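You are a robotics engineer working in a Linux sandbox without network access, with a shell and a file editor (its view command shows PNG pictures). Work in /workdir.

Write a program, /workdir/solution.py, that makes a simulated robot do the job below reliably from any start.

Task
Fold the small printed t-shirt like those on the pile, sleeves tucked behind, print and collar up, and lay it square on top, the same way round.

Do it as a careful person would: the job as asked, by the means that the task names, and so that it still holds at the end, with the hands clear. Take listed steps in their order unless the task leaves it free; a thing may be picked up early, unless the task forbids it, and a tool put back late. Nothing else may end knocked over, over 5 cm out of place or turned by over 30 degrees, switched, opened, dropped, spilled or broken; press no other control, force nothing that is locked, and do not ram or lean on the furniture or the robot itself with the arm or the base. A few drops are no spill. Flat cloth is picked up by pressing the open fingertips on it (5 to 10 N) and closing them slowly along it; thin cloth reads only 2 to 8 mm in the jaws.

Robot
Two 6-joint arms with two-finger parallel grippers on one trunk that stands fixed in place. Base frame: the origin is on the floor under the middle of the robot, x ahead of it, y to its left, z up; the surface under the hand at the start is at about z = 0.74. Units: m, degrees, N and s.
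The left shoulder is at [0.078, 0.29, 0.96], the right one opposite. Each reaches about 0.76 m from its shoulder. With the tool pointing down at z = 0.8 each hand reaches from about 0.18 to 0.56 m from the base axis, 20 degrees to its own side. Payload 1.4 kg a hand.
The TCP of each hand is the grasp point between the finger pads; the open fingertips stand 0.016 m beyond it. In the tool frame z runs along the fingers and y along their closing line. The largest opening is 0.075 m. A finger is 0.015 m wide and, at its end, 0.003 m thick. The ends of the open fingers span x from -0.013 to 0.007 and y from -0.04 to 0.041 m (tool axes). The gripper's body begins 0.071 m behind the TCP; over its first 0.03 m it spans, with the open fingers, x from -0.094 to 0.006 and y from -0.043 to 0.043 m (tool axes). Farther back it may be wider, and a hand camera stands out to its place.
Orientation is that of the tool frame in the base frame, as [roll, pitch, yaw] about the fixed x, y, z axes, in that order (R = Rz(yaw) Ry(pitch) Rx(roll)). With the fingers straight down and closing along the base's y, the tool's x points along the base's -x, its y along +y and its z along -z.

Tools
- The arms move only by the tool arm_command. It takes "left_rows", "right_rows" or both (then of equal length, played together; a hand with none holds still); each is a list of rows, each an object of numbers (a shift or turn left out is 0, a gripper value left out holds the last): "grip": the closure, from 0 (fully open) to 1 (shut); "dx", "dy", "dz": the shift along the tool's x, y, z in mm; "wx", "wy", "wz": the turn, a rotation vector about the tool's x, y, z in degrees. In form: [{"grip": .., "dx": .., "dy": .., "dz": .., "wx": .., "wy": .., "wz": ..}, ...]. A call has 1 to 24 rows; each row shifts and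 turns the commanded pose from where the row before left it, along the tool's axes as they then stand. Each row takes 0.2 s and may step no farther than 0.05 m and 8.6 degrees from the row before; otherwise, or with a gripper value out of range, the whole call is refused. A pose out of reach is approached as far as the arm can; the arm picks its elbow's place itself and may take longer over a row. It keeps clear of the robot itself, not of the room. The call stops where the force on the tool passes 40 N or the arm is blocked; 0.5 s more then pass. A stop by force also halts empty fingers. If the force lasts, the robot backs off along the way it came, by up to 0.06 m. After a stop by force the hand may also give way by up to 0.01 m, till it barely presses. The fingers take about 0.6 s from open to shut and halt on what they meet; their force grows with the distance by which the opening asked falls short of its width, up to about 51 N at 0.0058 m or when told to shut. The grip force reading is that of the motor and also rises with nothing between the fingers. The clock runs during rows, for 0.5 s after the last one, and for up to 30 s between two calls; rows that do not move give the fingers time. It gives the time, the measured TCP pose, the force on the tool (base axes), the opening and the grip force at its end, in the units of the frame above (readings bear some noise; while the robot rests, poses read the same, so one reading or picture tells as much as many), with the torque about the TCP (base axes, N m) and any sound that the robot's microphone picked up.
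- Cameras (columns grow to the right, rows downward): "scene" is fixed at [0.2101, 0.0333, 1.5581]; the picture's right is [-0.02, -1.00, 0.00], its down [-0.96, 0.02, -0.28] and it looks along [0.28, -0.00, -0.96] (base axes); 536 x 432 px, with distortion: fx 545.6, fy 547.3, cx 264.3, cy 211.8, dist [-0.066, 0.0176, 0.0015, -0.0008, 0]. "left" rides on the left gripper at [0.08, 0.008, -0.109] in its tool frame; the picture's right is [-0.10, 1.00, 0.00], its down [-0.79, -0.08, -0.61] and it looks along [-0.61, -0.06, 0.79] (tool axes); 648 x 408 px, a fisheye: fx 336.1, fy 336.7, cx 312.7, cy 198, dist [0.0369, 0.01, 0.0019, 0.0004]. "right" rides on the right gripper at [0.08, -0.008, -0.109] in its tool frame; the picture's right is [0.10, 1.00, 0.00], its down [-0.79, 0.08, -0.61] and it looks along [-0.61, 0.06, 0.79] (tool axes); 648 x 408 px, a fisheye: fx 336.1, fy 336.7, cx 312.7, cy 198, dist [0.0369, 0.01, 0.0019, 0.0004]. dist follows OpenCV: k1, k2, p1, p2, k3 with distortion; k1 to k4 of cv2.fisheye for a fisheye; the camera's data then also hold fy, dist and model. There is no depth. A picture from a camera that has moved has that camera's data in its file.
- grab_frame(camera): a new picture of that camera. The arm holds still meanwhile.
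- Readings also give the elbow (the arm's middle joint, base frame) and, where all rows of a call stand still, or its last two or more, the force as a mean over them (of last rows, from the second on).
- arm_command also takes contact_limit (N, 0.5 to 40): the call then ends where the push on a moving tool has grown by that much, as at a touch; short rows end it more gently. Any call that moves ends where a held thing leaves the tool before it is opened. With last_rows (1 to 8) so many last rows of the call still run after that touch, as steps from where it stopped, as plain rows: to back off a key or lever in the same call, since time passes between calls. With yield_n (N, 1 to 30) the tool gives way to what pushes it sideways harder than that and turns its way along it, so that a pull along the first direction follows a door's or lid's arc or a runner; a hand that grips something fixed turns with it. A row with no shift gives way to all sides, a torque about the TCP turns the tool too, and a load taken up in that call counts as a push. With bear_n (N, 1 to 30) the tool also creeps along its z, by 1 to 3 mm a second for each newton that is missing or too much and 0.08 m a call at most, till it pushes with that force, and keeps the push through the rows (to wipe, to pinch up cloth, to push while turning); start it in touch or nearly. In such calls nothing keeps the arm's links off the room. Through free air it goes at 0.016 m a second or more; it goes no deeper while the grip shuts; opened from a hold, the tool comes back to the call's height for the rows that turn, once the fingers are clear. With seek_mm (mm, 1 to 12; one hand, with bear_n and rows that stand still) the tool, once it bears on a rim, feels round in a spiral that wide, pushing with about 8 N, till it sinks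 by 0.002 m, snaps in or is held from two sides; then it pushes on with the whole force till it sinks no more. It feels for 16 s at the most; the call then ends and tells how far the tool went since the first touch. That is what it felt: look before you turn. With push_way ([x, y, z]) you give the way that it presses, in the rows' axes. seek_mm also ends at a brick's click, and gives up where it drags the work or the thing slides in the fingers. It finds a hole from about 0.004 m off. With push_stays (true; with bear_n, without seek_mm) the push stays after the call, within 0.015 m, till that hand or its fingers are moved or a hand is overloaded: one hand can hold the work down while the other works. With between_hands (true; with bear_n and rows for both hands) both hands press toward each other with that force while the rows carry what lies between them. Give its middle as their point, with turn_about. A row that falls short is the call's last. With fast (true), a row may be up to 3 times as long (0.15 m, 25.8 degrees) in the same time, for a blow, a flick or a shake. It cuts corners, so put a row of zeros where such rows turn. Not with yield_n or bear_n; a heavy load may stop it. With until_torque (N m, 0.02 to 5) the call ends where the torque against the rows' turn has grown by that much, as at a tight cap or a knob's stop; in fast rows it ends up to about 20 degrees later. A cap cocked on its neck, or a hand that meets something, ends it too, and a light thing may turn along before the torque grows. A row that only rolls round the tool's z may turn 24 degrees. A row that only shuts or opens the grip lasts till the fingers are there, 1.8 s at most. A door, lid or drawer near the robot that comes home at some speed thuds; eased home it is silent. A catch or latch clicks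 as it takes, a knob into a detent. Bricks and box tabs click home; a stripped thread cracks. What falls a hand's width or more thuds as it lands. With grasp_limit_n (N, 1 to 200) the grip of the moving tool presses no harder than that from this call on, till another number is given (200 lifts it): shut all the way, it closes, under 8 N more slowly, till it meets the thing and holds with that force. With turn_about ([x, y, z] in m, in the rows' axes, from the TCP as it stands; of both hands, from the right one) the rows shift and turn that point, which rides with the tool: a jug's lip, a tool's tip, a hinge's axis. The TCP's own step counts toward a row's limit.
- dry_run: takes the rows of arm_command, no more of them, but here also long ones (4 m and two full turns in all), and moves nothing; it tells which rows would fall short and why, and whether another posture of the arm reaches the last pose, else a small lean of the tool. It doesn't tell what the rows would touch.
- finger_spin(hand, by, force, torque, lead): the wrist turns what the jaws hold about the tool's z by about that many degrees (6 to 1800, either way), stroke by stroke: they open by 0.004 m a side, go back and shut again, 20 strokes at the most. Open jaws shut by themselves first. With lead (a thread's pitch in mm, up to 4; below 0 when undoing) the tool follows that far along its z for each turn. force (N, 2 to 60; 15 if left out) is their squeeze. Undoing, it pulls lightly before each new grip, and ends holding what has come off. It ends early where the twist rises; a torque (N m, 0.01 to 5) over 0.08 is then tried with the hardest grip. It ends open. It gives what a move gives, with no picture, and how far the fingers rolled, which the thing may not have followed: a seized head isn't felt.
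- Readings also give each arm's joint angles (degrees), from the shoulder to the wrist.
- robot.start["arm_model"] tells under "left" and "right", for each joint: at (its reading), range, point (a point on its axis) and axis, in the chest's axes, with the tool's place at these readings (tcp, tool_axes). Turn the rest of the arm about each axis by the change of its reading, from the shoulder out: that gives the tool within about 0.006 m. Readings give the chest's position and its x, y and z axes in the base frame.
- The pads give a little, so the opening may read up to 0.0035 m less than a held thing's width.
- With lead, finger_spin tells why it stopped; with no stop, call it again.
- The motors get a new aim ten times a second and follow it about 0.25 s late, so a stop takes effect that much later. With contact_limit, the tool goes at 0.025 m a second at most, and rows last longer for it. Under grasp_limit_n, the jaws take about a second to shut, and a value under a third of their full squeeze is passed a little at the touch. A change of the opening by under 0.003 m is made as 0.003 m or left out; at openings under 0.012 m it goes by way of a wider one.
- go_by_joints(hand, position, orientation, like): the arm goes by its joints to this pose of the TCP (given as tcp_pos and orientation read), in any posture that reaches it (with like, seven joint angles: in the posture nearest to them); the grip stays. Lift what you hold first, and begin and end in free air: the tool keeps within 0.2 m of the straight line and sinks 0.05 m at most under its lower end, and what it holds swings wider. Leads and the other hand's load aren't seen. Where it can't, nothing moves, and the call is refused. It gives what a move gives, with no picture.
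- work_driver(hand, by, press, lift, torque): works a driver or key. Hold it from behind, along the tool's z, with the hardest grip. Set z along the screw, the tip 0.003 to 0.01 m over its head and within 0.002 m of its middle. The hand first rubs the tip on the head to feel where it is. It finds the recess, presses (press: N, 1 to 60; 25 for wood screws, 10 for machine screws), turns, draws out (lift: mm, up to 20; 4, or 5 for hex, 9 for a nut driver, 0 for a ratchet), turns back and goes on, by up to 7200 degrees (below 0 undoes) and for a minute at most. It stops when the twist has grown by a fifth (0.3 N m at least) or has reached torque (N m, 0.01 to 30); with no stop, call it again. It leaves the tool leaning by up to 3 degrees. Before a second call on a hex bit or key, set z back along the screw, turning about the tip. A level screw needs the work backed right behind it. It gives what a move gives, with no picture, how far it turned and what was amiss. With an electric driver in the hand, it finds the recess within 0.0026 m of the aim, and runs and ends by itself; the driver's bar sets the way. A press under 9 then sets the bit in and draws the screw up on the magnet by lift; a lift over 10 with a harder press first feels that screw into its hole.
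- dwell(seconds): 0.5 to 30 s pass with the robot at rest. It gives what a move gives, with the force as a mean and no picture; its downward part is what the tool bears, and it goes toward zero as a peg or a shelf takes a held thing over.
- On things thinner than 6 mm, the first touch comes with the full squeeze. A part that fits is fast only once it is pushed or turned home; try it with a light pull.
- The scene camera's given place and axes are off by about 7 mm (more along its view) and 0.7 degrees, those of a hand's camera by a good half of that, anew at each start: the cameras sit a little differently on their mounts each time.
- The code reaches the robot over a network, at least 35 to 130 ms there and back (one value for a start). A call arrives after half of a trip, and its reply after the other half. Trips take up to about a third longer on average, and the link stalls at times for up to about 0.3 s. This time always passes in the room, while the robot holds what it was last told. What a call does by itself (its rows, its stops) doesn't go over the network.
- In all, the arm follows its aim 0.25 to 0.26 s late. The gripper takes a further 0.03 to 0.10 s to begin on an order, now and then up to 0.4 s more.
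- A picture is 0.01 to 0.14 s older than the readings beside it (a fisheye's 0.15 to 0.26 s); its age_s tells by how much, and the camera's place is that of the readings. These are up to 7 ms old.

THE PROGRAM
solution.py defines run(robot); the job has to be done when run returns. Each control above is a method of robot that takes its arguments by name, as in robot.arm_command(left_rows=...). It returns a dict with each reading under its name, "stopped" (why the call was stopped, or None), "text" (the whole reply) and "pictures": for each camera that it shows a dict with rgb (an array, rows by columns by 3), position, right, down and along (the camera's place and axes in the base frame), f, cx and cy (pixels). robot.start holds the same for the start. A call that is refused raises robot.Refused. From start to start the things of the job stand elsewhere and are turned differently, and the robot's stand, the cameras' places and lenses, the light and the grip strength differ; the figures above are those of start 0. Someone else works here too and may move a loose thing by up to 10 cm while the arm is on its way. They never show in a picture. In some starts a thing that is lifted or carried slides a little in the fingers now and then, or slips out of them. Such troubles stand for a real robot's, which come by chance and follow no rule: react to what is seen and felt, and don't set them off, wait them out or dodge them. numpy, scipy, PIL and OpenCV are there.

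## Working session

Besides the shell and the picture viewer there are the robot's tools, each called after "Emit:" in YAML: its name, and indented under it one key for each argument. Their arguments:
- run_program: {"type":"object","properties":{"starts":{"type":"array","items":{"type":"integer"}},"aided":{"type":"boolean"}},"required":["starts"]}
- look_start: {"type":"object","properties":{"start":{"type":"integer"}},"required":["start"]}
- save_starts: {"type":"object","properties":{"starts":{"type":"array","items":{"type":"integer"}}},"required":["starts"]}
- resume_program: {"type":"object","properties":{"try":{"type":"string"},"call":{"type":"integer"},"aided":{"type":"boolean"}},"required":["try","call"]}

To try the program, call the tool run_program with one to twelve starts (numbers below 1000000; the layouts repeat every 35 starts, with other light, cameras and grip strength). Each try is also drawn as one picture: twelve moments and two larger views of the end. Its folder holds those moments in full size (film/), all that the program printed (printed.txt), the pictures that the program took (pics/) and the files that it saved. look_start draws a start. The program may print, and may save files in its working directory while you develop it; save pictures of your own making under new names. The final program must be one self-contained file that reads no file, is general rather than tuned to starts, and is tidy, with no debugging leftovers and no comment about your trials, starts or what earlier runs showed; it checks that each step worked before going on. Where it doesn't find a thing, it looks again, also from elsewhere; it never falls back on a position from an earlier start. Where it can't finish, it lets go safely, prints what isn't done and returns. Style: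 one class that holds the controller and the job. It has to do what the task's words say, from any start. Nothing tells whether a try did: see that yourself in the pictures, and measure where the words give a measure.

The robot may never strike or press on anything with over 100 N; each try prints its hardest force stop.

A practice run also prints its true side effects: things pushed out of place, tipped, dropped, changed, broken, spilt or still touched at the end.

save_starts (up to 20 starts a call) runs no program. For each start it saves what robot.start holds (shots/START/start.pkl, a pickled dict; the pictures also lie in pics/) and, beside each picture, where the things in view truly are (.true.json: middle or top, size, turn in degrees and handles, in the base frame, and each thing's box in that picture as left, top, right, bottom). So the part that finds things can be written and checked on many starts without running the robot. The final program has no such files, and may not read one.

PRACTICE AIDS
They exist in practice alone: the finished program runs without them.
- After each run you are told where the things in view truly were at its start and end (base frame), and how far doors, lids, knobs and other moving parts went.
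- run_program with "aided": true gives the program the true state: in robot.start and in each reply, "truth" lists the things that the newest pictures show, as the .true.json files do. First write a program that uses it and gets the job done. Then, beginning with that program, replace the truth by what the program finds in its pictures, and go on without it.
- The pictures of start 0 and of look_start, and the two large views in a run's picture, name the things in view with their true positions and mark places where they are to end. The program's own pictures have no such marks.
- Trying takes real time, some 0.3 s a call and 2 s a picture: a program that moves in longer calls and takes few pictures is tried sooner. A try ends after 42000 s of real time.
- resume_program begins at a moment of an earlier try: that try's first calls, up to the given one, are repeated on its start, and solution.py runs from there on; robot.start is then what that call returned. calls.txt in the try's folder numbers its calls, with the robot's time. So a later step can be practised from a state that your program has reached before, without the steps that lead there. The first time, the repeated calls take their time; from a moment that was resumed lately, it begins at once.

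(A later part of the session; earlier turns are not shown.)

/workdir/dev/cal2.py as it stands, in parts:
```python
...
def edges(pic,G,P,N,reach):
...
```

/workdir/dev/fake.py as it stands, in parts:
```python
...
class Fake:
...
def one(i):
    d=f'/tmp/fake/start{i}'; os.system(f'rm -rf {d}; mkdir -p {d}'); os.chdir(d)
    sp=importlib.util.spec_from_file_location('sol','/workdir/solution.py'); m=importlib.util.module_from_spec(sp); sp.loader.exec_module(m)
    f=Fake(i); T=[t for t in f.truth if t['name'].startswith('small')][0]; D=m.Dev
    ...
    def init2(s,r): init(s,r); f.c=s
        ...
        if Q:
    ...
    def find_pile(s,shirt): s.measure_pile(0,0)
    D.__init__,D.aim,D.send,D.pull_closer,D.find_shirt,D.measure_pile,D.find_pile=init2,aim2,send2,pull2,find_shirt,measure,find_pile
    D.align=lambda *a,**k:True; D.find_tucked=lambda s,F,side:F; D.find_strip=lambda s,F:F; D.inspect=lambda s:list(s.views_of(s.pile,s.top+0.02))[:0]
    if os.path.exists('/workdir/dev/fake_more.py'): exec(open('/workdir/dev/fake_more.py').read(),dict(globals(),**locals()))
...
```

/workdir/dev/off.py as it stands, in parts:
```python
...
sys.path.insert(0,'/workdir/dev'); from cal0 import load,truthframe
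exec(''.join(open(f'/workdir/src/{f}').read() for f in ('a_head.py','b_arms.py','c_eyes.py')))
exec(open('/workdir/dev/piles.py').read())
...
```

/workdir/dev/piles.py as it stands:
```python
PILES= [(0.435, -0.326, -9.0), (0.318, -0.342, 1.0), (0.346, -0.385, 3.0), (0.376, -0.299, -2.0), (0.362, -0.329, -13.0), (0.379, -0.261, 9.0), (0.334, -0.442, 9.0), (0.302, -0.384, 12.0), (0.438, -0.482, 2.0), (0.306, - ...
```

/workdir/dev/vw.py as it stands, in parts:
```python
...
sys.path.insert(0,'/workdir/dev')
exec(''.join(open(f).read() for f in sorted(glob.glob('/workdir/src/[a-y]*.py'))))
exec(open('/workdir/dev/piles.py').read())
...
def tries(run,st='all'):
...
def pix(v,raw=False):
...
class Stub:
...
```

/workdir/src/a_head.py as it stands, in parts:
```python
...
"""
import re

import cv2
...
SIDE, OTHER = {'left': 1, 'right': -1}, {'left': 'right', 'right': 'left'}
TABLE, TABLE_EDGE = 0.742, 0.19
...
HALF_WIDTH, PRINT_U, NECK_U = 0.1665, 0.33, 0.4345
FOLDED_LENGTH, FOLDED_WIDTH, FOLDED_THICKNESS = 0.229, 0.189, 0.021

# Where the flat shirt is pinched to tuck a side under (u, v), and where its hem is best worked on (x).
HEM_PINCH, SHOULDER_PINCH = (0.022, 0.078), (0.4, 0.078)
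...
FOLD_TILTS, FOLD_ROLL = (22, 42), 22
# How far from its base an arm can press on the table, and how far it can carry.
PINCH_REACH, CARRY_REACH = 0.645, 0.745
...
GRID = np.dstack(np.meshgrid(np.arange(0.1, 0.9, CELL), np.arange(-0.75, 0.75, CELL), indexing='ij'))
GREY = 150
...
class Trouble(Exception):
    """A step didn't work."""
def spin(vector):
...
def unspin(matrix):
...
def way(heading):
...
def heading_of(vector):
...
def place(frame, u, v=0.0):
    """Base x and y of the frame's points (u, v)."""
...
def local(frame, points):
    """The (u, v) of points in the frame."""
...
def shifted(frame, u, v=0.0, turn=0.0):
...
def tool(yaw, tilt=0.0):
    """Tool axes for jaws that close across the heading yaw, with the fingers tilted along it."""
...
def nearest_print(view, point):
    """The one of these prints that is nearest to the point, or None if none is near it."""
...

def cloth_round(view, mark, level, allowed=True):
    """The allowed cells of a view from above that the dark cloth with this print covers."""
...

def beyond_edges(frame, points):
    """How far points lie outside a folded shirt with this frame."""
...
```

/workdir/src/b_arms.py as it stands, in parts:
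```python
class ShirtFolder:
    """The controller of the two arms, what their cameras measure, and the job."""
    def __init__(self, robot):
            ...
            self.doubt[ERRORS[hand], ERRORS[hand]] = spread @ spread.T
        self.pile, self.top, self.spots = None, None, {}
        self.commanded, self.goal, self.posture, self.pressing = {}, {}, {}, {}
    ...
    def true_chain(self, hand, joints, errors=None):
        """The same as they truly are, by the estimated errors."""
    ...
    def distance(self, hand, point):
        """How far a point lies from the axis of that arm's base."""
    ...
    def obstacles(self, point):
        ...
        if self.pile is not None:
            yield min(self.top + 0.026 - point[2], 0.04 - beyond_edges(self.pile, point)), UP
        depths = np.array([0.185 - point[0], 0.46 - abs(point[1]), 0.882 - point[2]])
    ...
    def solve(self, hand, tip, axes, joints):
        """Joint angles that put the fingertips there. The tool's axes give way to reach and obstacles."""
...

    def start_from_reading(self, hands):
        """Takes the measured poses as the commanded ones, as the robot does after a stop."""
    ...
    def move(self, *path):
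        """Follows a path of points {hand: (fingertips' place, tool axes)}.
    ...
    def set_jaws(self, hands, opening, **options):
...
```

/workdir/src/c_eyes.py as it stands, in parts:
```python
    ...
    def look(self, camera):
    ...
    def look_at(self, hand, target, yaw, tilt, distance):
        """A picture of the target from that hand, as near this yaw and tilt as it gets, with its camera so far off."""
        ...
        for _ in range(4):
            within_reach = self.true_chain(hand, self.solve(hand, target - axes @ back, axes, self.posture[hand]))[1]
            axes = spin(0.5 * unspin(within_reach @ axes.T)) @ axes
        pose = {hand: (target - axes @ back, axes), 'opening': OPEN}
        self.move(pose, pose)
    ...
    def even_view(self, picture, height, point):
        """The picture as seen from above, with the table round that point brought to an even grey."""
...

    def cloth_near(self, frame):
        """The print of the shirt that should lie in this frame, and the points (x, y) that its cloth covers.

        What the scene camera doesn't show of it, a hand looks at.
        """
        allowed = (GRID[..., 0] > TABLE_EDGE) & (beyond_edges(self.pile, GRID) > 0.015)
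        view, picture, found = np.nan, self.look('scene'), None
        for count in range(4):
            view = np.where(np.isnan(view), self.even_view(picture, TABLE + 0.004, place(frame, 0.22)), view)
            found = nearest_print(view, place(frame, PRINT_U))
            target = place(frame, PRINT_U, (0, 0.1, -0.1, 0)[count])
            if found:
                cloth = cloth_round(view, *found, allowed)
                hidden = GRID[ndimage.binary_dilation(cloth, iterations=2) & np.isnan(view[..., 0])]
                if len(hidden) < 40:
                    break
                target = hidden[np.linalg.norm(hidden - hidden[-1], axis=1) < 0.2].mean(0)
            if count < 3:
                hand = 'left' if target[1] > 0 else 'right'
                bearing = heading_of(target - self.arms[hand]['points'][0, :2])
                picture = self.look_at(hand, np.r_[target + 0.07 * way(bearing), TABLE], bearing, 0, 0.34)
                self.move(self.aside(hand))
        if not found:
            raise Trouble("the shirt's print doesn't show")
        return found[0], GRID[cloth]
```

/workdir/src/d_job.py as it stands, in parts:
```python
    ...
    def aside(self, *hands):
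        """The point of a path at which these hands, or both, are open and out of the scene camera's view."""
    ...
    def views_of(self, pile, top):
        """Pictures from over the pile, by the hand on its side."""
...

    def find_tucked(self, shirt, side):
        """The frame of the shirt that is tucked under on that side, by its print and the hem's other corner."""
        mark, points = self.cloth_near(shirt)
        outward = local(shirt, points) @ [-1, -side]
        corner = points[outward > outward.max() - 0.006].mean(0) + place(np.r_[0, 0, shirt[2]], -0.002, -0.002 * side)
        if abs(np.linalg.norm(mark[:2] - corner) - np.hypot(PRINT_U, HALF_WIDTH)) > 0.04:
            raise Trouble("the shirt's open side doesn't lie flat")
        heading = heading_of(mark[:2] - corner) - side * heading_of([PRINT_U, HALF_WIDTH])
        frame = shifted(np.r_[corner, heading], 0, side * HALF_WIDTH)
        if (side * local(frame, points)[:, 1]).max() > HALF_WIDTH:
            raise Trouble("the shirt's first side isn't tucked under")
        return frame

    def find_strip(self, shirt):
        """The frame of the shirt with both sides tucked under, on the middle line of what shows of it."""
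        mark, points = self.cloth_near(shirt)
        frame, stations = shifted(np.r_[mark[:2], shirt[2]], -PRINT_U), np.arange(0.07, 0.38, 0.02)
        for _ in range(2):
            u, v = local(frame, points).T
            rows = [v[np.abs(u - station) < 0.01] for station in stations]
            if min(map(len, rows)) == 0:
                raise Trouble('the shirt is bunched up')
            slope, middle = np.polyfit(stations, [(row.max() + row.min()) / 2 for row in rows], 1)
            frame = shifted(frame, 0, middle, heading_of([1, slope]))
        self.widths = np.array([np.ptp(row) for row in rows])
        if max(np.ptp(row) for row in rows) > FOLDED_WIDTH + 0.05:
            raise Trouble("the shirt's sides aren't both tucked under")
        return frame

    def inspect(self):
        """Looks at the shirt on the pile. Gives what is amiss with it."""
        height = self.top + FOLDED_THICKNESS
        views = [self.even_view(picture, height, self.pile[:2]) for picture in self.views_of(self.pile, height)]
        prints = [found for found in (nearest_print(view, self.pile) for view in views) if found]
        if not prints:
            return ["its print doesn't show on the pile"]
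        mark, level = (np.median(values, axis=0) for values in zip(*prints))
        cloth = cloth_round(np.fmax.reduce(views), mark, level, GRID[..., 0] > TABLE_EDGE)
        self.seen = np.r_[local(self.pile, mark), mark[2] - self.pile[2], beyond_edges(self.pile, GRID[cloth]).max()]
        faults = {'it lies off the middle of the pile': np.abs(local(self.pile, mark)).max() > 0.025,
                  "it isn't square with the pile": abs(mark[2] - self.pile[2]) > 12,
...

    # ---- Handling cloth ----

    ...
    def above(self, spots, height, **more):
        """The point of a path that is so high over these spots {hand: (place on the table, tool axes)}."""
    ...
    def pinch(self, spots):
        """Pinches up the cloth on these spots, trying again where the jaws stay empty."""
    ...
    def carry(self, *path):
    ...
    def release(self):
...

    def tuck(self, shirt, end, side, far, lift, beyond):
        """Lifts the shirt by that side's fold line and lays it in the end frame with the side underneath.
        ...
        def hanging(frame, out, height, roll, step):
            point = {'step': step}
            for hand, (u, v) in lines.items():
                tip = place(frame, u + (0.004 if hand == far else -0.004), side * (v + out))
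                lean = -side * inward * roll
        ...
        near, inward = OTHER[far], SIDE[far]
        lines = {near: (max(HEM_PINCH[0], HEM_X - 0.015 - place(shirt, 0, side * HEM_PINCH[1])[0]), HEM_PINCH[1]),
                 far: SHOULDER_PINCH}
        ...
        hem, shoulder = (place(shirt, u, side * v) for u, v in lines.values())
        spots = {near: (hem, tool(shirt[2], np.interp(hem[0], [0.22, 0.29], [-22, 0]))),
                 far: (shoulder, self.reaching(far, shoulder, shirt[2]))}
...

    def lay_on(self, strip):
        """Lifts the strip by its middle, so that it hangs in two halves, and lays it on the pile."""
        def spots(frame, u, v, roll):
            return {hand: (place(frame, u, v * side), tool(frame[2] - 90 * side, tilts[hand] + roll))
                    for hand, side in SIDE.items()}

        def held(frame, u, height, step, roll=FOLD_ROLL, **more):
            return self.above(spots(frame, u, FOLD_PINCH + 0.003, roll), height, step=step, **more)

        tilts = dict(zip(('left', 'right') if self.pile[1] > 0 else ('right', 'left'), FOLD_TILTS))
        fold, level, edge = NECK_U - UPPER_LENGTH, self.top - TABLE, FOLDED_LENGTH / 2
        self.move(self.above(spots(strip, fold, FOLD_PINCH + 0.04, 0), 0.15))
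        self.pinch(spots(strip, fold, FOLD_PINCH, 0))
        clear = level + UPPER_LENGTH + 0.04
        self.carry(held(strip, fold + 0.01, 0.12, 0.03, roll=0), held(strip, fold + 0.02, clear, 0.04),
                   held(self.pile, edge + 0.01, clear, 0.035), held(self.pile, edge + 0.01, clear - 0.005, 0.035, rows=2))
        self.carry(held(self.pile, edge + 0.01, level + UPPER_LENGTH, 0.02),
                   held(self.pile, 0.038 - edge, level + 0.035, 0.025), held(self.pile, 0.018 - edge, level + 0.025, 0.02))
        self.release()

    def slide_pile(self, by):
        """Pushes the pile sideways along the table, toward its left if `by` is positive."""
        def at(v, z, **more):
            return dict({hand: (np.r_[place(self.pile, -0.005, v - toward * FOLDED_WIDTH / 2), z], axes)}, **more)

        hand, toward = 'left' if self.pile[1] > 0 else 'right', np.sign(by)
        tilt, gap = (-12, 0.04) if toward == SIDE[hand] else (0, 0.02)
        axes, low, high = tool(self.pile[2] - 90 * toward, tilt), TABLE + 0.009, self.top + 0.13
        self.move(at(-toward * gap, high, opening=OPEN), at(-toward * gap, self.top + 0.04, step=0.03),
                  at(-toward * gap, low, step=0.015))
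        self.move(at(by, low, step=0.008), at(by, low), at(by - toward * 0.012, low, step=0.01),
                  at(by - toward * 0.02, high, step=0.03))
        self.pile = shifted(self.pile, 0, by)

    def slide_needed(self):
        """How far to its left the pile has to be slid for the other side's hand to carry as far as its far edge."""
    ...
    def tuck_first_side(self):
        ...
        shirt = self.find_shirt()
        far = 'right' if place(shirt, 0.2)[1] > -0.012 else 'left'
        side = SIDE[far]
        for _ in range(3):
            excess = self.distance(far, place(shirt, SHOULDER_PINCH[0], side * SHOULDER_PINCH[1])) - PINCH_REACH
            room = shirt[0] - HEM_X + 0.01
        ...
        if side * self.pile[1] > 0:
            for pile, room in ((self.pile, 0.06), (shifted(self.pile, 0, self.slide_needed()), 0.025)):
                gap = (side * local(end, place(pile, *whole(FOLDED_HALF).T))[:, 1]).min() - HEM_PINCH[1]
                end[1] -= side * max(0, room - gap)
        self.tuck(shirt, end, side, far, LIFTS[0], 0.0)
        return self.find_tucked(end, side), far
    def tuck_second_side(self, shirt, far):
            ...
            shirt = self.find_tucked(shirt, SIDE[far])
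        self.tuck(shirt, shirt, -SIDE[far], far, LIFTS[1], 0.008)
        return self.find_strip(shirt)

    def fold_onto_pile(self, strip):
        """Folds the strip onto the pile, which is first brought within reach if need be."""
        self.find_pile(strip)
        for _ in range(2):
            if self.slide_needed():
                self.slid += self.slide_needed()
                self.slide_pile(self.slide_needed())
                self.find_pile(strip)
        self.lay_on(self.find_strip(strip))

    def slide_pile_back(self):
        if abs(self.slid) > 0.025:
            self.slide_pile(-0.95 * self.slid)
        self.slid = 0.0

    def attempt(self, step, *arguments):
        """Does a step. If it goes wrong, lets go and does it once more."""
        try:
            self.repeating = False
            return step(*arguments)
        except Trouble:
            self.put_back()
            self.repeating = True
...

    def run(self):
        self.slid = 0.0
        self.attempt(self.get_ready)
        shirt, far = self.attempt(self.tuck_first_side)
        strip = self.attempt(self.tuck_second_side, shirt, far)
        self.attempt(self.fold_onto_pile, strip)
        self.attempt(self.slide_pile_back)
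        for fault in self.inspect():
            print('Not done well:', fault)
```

```bash
cd /workdir && cat > dev/ed.py <<'E'
def sub(f,a,b):
    s=open(f).read(); assert s.count(a)==1,(f,a,s.count(a)); open(f,'w').write(s.replace(a,b))
def between(f,a,b,new):
    s=open(f).read(); i=s.index(a); j=s.index(b,i) if b else len(s); open(f,'w').write(s[:i]+new+s[j:])
A,B,C,D=['/workdir/src/'+f for f in('a_head.py','b_arms.py','c_eyes.py','d_job.py')]
E
python3 - <<'E'
exec(open('/workdir/dev/ed.py').read())
between(A,"# Where the flat shirt is pinched","# How far from its base",'''# How far from the middle the first and the second side are folded under, and how high they are lifted for it.
FOLD_LINES, LIFTS = (0.078, 0.087), (0.19, 0.155)
# Where on these lines the hem and the shoulder are pinched (u), and where the hem is best worked on (x).
HEM_U, SHOULDER_U, HEM_X = 0.022, 0.4, 0.235
# The length from the last fold to the neck, how far from the middle that fold is pinched,
# and the least opening of jaws that hold the tucked side as well.
UPPER_LENGTH, FOLD_PINCH, ALL_LAYERS = 0.222, 0.049, 0.004
# The tilts of the hand next to the pile and of the other one at that pinch, and their roll inward after it.
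FOLD_TILTS, FOLD_ROLL = (22, 40), 30
''')
between(A,"def cloth_round","def beyond_edges",'''def dark_cloth(view, core, allowed):
    """The allowed cells of an evened view that the dark cloth covers which lies in the core cells."""
    light = view.max(-1)
    seen = light[core & np.isfinite(light)]
    level = np.percentile(seen, 15) if len(seen) else GREY
    labels, _ = ndimage.label(ndimage.binary_opening((light < 0.65 * level + 0.3 * GREY) & allowed, iterations=2))
    if level > GREY / 2 or not labels[core].any():
        return np.zeros_like(core)
    return labels == np.bincount(labels[core & (labels > 0)]).argmax()


''')
sub(B,"0.04 - beyond_edges","0.02 - beyond_edges")
sub(B,"self.pile, self.top, self.spots = None, None, {}","self.pile, self.top, self.home, self.spots = None, None, None, {}")
between(C,"    def cloth_near",None,'''    def cloth_near(self, frame):
        """The points (x, y) that the shirt covers which lies about in this frame, and how far up (u) it shows.

        What the scene camera doesn't show of its lower half, a hand looks at.
        """
        u, v = np.moveaxis(local(frame, GRID), -1, 0)
        core = (np.abs(u - 0.2) < 0.2) & (np.abs(v) < 0.1)
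        allowed = (GRID[..., 0] > TABLE_EDGE) & (beyond_edges(self.pile, GRID) > 0.015)
        view, picture = np.nan, self.look('scene')
        for _ in range(5):
            view = np.where(np.isnan(view), self.even_view(picture, TABLE + 0.006, place(frame, 0.22)), view)
            cloth = dark_cloth(view, core, allowed)
            hidden = ndimage.binary_dilation(cloth, iterations=2) & np.isnan(view[..., 0])
            missing = GRID[hidden & (u < 0.23) if cloth.any() else core]
            if len(missing) < 20:
                return GRID[cloth], u[hidden & (u > 0.23) & (np.abs(v) < 0.11)].min(initial=NECK_U)
            target = missing[np.linalg.norm(missing - missing[-1], axis=1) < 0.2].mean(0)
            hand = 'left' if target[1] > 0 else 'right'
            bearing = heading_of(target - self.arms[hand]['points'][0, :2])
            picture = self.look_at(hand, np.r_[target + 0.05 * way(bearing), TABLE], bearing, 0, 0.34)
            self.move(self.aside(hand))
        raise Trouble("the shirt doesn't show where it was laid")

    def along_edges(self, frame, middle):
        """The shirt's frame by its hem and the line that `middle` makes of its right and left edges (v).

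        Also gives its points (x, y) and its widths.
        """
        points, length = self.cloth_near(frame)
        for _ in range(2):
            u, v = local(frame, points).T
            columns = [u[np.abs(v - across) < 0.005] for across in np.arange(-0.05, 0.051, 0.01)]
            hem = np.median([column.min() for column in columns if len(column)] or [u.min()])
            stations = np.arange(hem + 0.05, min(length - 0.01, hem + 0.39), 0.02)
            rows = [v[np.abs(u - station) < 0.01] for station in stations]
            if len(rows) < 4 or not all(map(len, rows)):
                raise Trouble('the shirt is bunched up')
            slope, offset = np.polyfit(stations - hem, [middle(row.min(), row.max()) for row in rows], 1)
            frame, length = shifted(frame, hem, offset, heading_of([1, slope])), length - hem
        return frame, points, np.array([np.ptp(row) for row in rows])
''')
between(D,"    def find_tucked","    # ---- Handling cloth",'''    def find_tucked(self, shirt, side):
        """The frame of the shirt that is tucked under on that side, by that fold and the hem's other corner."""
        shirt, points, widths = self.along_edges(shirt, lambda *edges: edges[side > 0] - side * (FOLD_LINES[0] - 0.002))
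        if abs(np.median(widths[:8]) - HALF_WIDTH - FOLD_LINES[0]) > 0.05:
            raise Trouble("the shirt's first side isn't tucked under")
        outward = local(shirt, points) @ [-1, -side]
        corner = points[outward > outward.max() - 0.006].mean(0) + place(np.r_[0, 0, shirt[2]], -0.002, -0.002 * side)
        heading = heading_of(place(shirt, PRINT_U) - corner) - side * heading_of([PRINT_U, HALF_WIDTH])
        if abs(heading - shirt[2]) > 12:
            raise Trouble("the shirt's open side doesn't lie flat")
        return shifted(np.r_[place(shirt, PRINT_U), heading], -PRINT_U)

    def find_strip(self, shirt):
        """The frame of the strip that the shirt is with both sides tucked under."""
        shirt, _, widths = self.along_edges(shirt, lambda right, left: (right + left) / 2)
        self.widths = widths
        if abs(np.median(widths) - sum(FOLD_LINES)) > 0.045:
            raise Trouble("the shirt's second side isn't tucked under")
        return shirt

    def look_at_top(self):
        """The frame of the print on top of the pile, and the points (x, y) of the cloth round it."""
        height = self.top + FOLDED_THICKNESS
        views = [self.even_view(picture, height, self.pile[:2]) for picture in self.views_of(self.pile, height)]
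        found = nearest_print(functools.reduce(lambda view, more: np.where(np.isnan(view), more, view), views), self.pile)
        if not found:
            raise Trouble('no print shows on top of the pile')
        core = beyond_edges(self.pile, GRID) < -0.01
        return found[0], GRID[dark_cloth(np.fmax.reduce(views), core, GRID[..., 0] > TABLE_EDGE + 0.04)]

    def inspect(self):
        """Looks at the shirt on the pile. Gives what is amiss with it."""
        mark, points = self.look_at_top()
        self.seen = np.r_[local(self.pile, mark), mark[2] - self.pile[2], beyond_edges(self.pile, points).max(initial=0)]
        faults = {'lies off the middle of the pile': np.abs(local(self.pile, mark)).max() > 0.025,
                  "isn't square with the pile": abs(mark[2] - self.pile[2]) > 15,
                  "reaches out over the pile's edge": (beyond_edges(self.pile, points) > 0.025).sum() > 20}
        return [fault for fault, present in faults.items() if present]

''')
sub(A,"import re\n","import functools\nimport re\n")
sub(D,"def tuck(self, shirt, end, side, far, lift, beyond):","def tuck(self, shirt, end, side, far, line, lift, beyond):")
sub(D,"for hand, (u, v) in lines.items():","for hand, u in along.items():")
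sub(D,"side * (v + out))","side * (line + out))")
between(D,"        lines = {near:","        spots = {near: (hem",'''        along = {near: max(HEM_U, HEM_X - 0.015 - place(shirt, 0, side * line)[0]), far: SHOULDER_U}
        while self.distance(far, place(shirt, along[far], side * line)) > PINCH_REACH + 0.01:
            along[far] -= 0.005
            if along[far] < PRINT_U:
                raise Trouble("the shirt's shoulder is out of reach")
        hem, shoulder = (place(shirt, u, side * line) for u in along.values())
''')
between(D,"    def lay_on","    def slide_pile(",'''    def lay_on(self, strip):
        """Lifts the strip by its middle, so that it hangs in two halves, and lays it on the pile."""
        def spots(frame, u, out=0.0, roll=0, hands=SIDE):
            return {hand: (place(frame, u + lead[hand], (spread[hand] + out) * SIDE[hand]),
                           tool(frame[2] - 90 * SIDE[hand], tilts[hand] + roll)) for hand in hands}

        def held(frame, u, height, step, roll=FOLD_ROLL, **more):
            return self.above(spots(frame, u, 0.003, roll), height, step=step, **more)

        tilts = dict(zip(('left', 'right') if self.pile[1] > 0 else ('right', 'left'), FOLD_TILTS))
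        spread, lead, thin = dict.fromkeys(SIDE, FOLD_PINCH), dict.fromkeys(SIDE, 0.0), list(SIDE)
        fold, level, edge = NECK_U - UPPER_LENGTH, self.top - TABLE, FOLDED_LENGTH / 2
        self.move(self.above(spots(strip, fold, 0.04), 0.15))
        for out in (0, 0.012, -0.008, 0.02):
            if out:
                self.set_jaws(thin, 0.022)
            spread.update(dict.fromkeys(thin, FOLD_PINCH + out))
            self.pinch(spots(strip, fold, hands=thin))
            thin = [hand for hand in thin if self.reading[hand + '_opening'] < ALL_LAYERS]
            if not thin:
                break
        clear = level + UPPER_LENGTH + 0.04
        lift = held(strip, fold + 0.01, 0.12, 0.03, roll=0), held(strip, fold + 0.02, clear, 0.04)
        # A wrist that can't turn all the way with the shirt draws its corner back, and so is led ahead.
        for hand, (point, axes) in spots(self.pile, -edge, roll=FOLD_ROLL).items():
            short = unspin(axes @ self.nearest_axes(hand, np.r_[point, self.top + 0.025], axes).T)[2]
            lead[hand] = -0.016 * short * SIDE[hand]
        self.carry(*lift, held(self.pile, edge + 0.01, clear, 0.035),
                   held(self.pile, edge + 0.01, clear - 0.005, 0.035, rows=2))
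        self.carry(held(self.pile, edge + 0.01, level + UPPER_LENGTH, 0.02),
                   held(self.pile, 0.04 - edge, level + 0.035, 0.025), held(self.pile, 0.02 - edge, level + 0.025, 0.02))
        self.release()

''')
sub(B,"    def start_from_reading",'''    def nearest_axes(self, hand, tip, axes):
        """The tool axes nearest to these that the hand can have with its fingertips there."""
        return self.true_chain(hand, self.solve(hand, tip, axes, self.posture[hand]))[1]

    def start_from_reading''')
sub(C,'''            within_reach = self.true_chain(hand, self.solve(hand, target - axes @ back, axes, self.posture[hand]))[1]
            axes = spin(0.5 * unspin(within_reach @ axes.T)) @ axes
''','''            axes = spin(0.5 * unspin(self.nearest_axes(hand, target - axes @ back, axes) @ axes.T)) @ axes
''')
sub(D,"place(shirt, SHOULDER_PINCH[0], side * SHOULDER_PINCH[1])","place(shirt, SHOULDER_U, side * FOLD_LINES[0])")
sub(D,"far = 'right' if place(shirt, 0.2)[1] > -0.012","far = 'right' if place(shirt, 0.05)[1] > -0.012")
sub(D,"self.slide_needed()), 0.025))","self.slide_needed()), 0.04))")
sub(D,".min() - HEM_PINCH[1]",".min() - FOLD_LINES[0]")
sub(D,"far, LIFTS[0], 0.0)","far, FOLD_LINES[0], LIFTS[0], 0.0)")
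sub(D,"far, LIFTS[1], 0.008)","far, FOLD_LINES[1], LIFTS[1], 0.008)")
between(D,"    def fold_onto_pile","    def attempt",'''    def fold_onto_pile(self, strip):
        """Folds the strip onto the pile, which is first brought within reach if need be."""
        self.find_pile(strip)
        for _ in range(2):
            if self.slide_needed():
                self.home = self.pile if self.home is None else self.home
                self.slide_pile(self.slide_needed())
                self.find_pile(strip)
        self.lay_on(self.find_strip(strip))

    def slide_pile_home(self):
        """Slides the pile back to where it stood, and follows it by the print on its top."""
        for _ in range(3):
            if self.home is None or abs(local(self.pile, self.home)[1]) < 0.025:
                return
            by, was = local(self.pile, self.home)[1], self.pile
            before = self.mark
            self.slide_pile(by + 0.006 * np.sign(by))
            self.pile = np.r_[was[:2] + self.look_at_top()[0][:2] - before[:2], was[2]]
        raise Trouble("the pile doesn't slide back")

''')
sub(D,"        return found[0], GRID[dark_cloth","        self.mark = found[0]\n        return found[0], GRID[dark_cloth")
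between(D,"    def run(self)",None,'''    def run(self):
        self.attempt(self.get_ready)
        shirt, far = self.attempt(self.tuck_first_side)
        strip = self.attempt(self.tuck_second_side, shirt, far)
        self.attempt(self.fold_onto_pile, strip)
        for fault in self.attempt(self.inspect):
            print('Not done well: the shirt', fault)
        self.attempt(self.slide_pile_home)
''')
s=open('/workdir/dev/fake.py').read()
s=s.replace("D.inspect=lambda s:list(s.views_of(s.pile,s.top+0.02))[:0]","D.look_at_top=lambda s:(list(s.views_of(s.pile,s.top+0.02)),setattr(s,'mark',s.pile),(s.pile,s.pile[None,:2]))[2]")
s=s.replace("D.find_strip=lambda s,F:F","D.find_strip=lambda s,F:F; D.widths=np.zeros(3)")
open('/workdir/dev/fake.py','w').write(s)
E
cat > dev/t8.py <<'E'
# replays the recorded scene views through find_tucked / find_strip / inspect
exec(open('/workdir/dev/vw.py').read())
for n,d in tries(*sys.argv[1:3]):
    A=views(d); V=[v for v in A if v['tag']=='cloth_near' and v['name']=='scene']; L=open(d+'/log.txt').read(); c=ShirtFolder(Stub(n)); c.corrected=lambda p:p
    m=re.findall(r'>> find_tucked (\[.*?\])',L); F=np.array(eval(m[0])); side=-1 if F[2]<0 else 1; c.pile=np.array(PILES[n%35]); c.top=0.802; o='%3d'%n
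    T=lambda v:[t for t in v['truth'] if t['name'].startswith('small')][0]
    c.look=lambda cam:pix(V[0]); G=c.find_tucked(F,side); o+=' one '+' '.join('(%d %d)'%tuple(1000*local(G,np.array(p))) for p in(T(V[0])['own_corners'][int(side>0)],T(V[0])['neck']))
    c.look=lambda cam:pix(V[1]); G=c.find_strip(F); o+=' two (%d %d)'%tuple(1000*local(G,np.array(T(V[1])['neck'])))
    P=[t for t in A[-1]['truth'] if t['name'].startswith('folded') and t['centre'][2]>0.785][0]; c.pile=np.r_[P['centre'][:2],P['yaw']+90]
    c.views_of=lambda *a:[pix(v) for v in A[-3:]]; print(o,c.inspect(),c.seen)
E
python3 dev/t8.py 17 all; dev/build.sh && ERR=1 OMP_NUM_THREADS=1 TURN=45 timeout 500 python3 dev/fake.py 2>&1 | sed 's/; l([^;]*//g; s/ l([^;]*//' | cut -c1-200
```

```text
  0 one (-1 165) (422 -3) two (420 4) [] [ 0.014 -0.004  1.386  0.014]
  2 one (2 165) (430 0) two (424 4) [] [ -0.013   0.001 -13.987   0.005]
  5 one (4 168) (430 0) two (425 10) [] [-0.002  0.005 -0.407  0.001]
  7 one (3 164) (427 -4) two (425 8) [] [-0.001 -0.002 -9.916  0.   ]
  8 one (11 -160) (439 6) two (424 -7) ['lies off the middle of the pile'] [-0.003 -0.025  1.266  0.007]
 12 one (8 161) (423 -6) two (422 5) [] [ -0.005   0.    -11.168   0.001]
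 13 one (-4 166) (424 8) two (425 4) [] [ -0.017  -0.003 -11.989   0.009]
 18 one (9 159) (427 -12) two (424 3) [] [  0.005  -0.002 -14.066   0.   ]
 19 one (3 170) (429 1) two (423 12) [] [0.009 0.009 0.776 0.006]
 21 one (-4 -170) (427 -9) two (422 -8) [] [-0.004 -0.011 -4.862  0.01 ]
 28 one (-3 167) (426 3) two (422 11) [] [-0.007 -0.003 -6.387  0.   ]
 33 one (17 -155) (438 20) two (428 3) [] [ 0.002 -0.004  0.839  0.   ]
0 cpu 7 sim 179.8 slide60; slide-66
1 cpu 6 sim 133.7; carry2@113 body5
2 cpu 6 sim 144.9 pull23
3 cpu 6 sim 145.3 pull37
4 cpu 4 sim 134.5
5 cpu 6 sim 129.8
6 cpu 6 sim 180.8 slide40; carry2@134 body4; slide-46
7 cpu 5 sim 136.8; carry2@115 body-17; release@119 arm-4,body2,turn46
8 cpu 5 sim 188.4 slide175; slide-181
9 cpu 4 sim 129.0; carry2@108 body-0; release@113 body2
10 cpu 6 sim 196.9 pull34; slide135; slide-141
11 cpu 5 sim 181.7 slide65; slide-71
12 cpu 5 sim 135.5
13 cpu 5 sim 144.9 pull22
14 cpu 6 sim 199.8 pull74; slide150; slide-156
15 cpu 5 sim 135.3
16 cpu 7 sim 188.8 pull43; slide30; slide-36
17 cpu 6 sim 139.6 pull21
18 cpu 4 sim 134.3; carry2@113 body-23; release@118 body-11
19 cpu 7 sim 194.7 pull28; slide145; slide-151
20 cpu 7 sim 198.3 pull44; slide155; slide-161
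21 cpu 5 sim 136.0; carry2@115 body-13; release@119 body2
22 cpu 6 sim 195.0 pull79; slide85; slide-91
23 cpu 7 sim 180.7 slide45; slide-51
24 cpu 5 sim 135.7; carry2@114 body1; release@119 body1
25 cpu 9 sim 193.1 pull65; slide55; slide-61
26 cpu 6 sim 136.2; carry2@115 body-4; release@119 body-2
27 cpu 5 sim 134.5
28 cpu 6 sim 129.9; carry2@108 body-21; release@113 body1
29 cpu 7 sim 135.3; carry2@115 body-2; release@119 body-2
30 cpu 6 sim 135.8
31 cpu 7 sim 145.3 pull33
32 cpu 7 sim 135.8; carry2@114 body-0; release@119 body2
33 cpu 7 sim 183.7 slide95; slide-101
34 cpu 6 sim 136.8; carry2@115 body-1; release@120 body3
```

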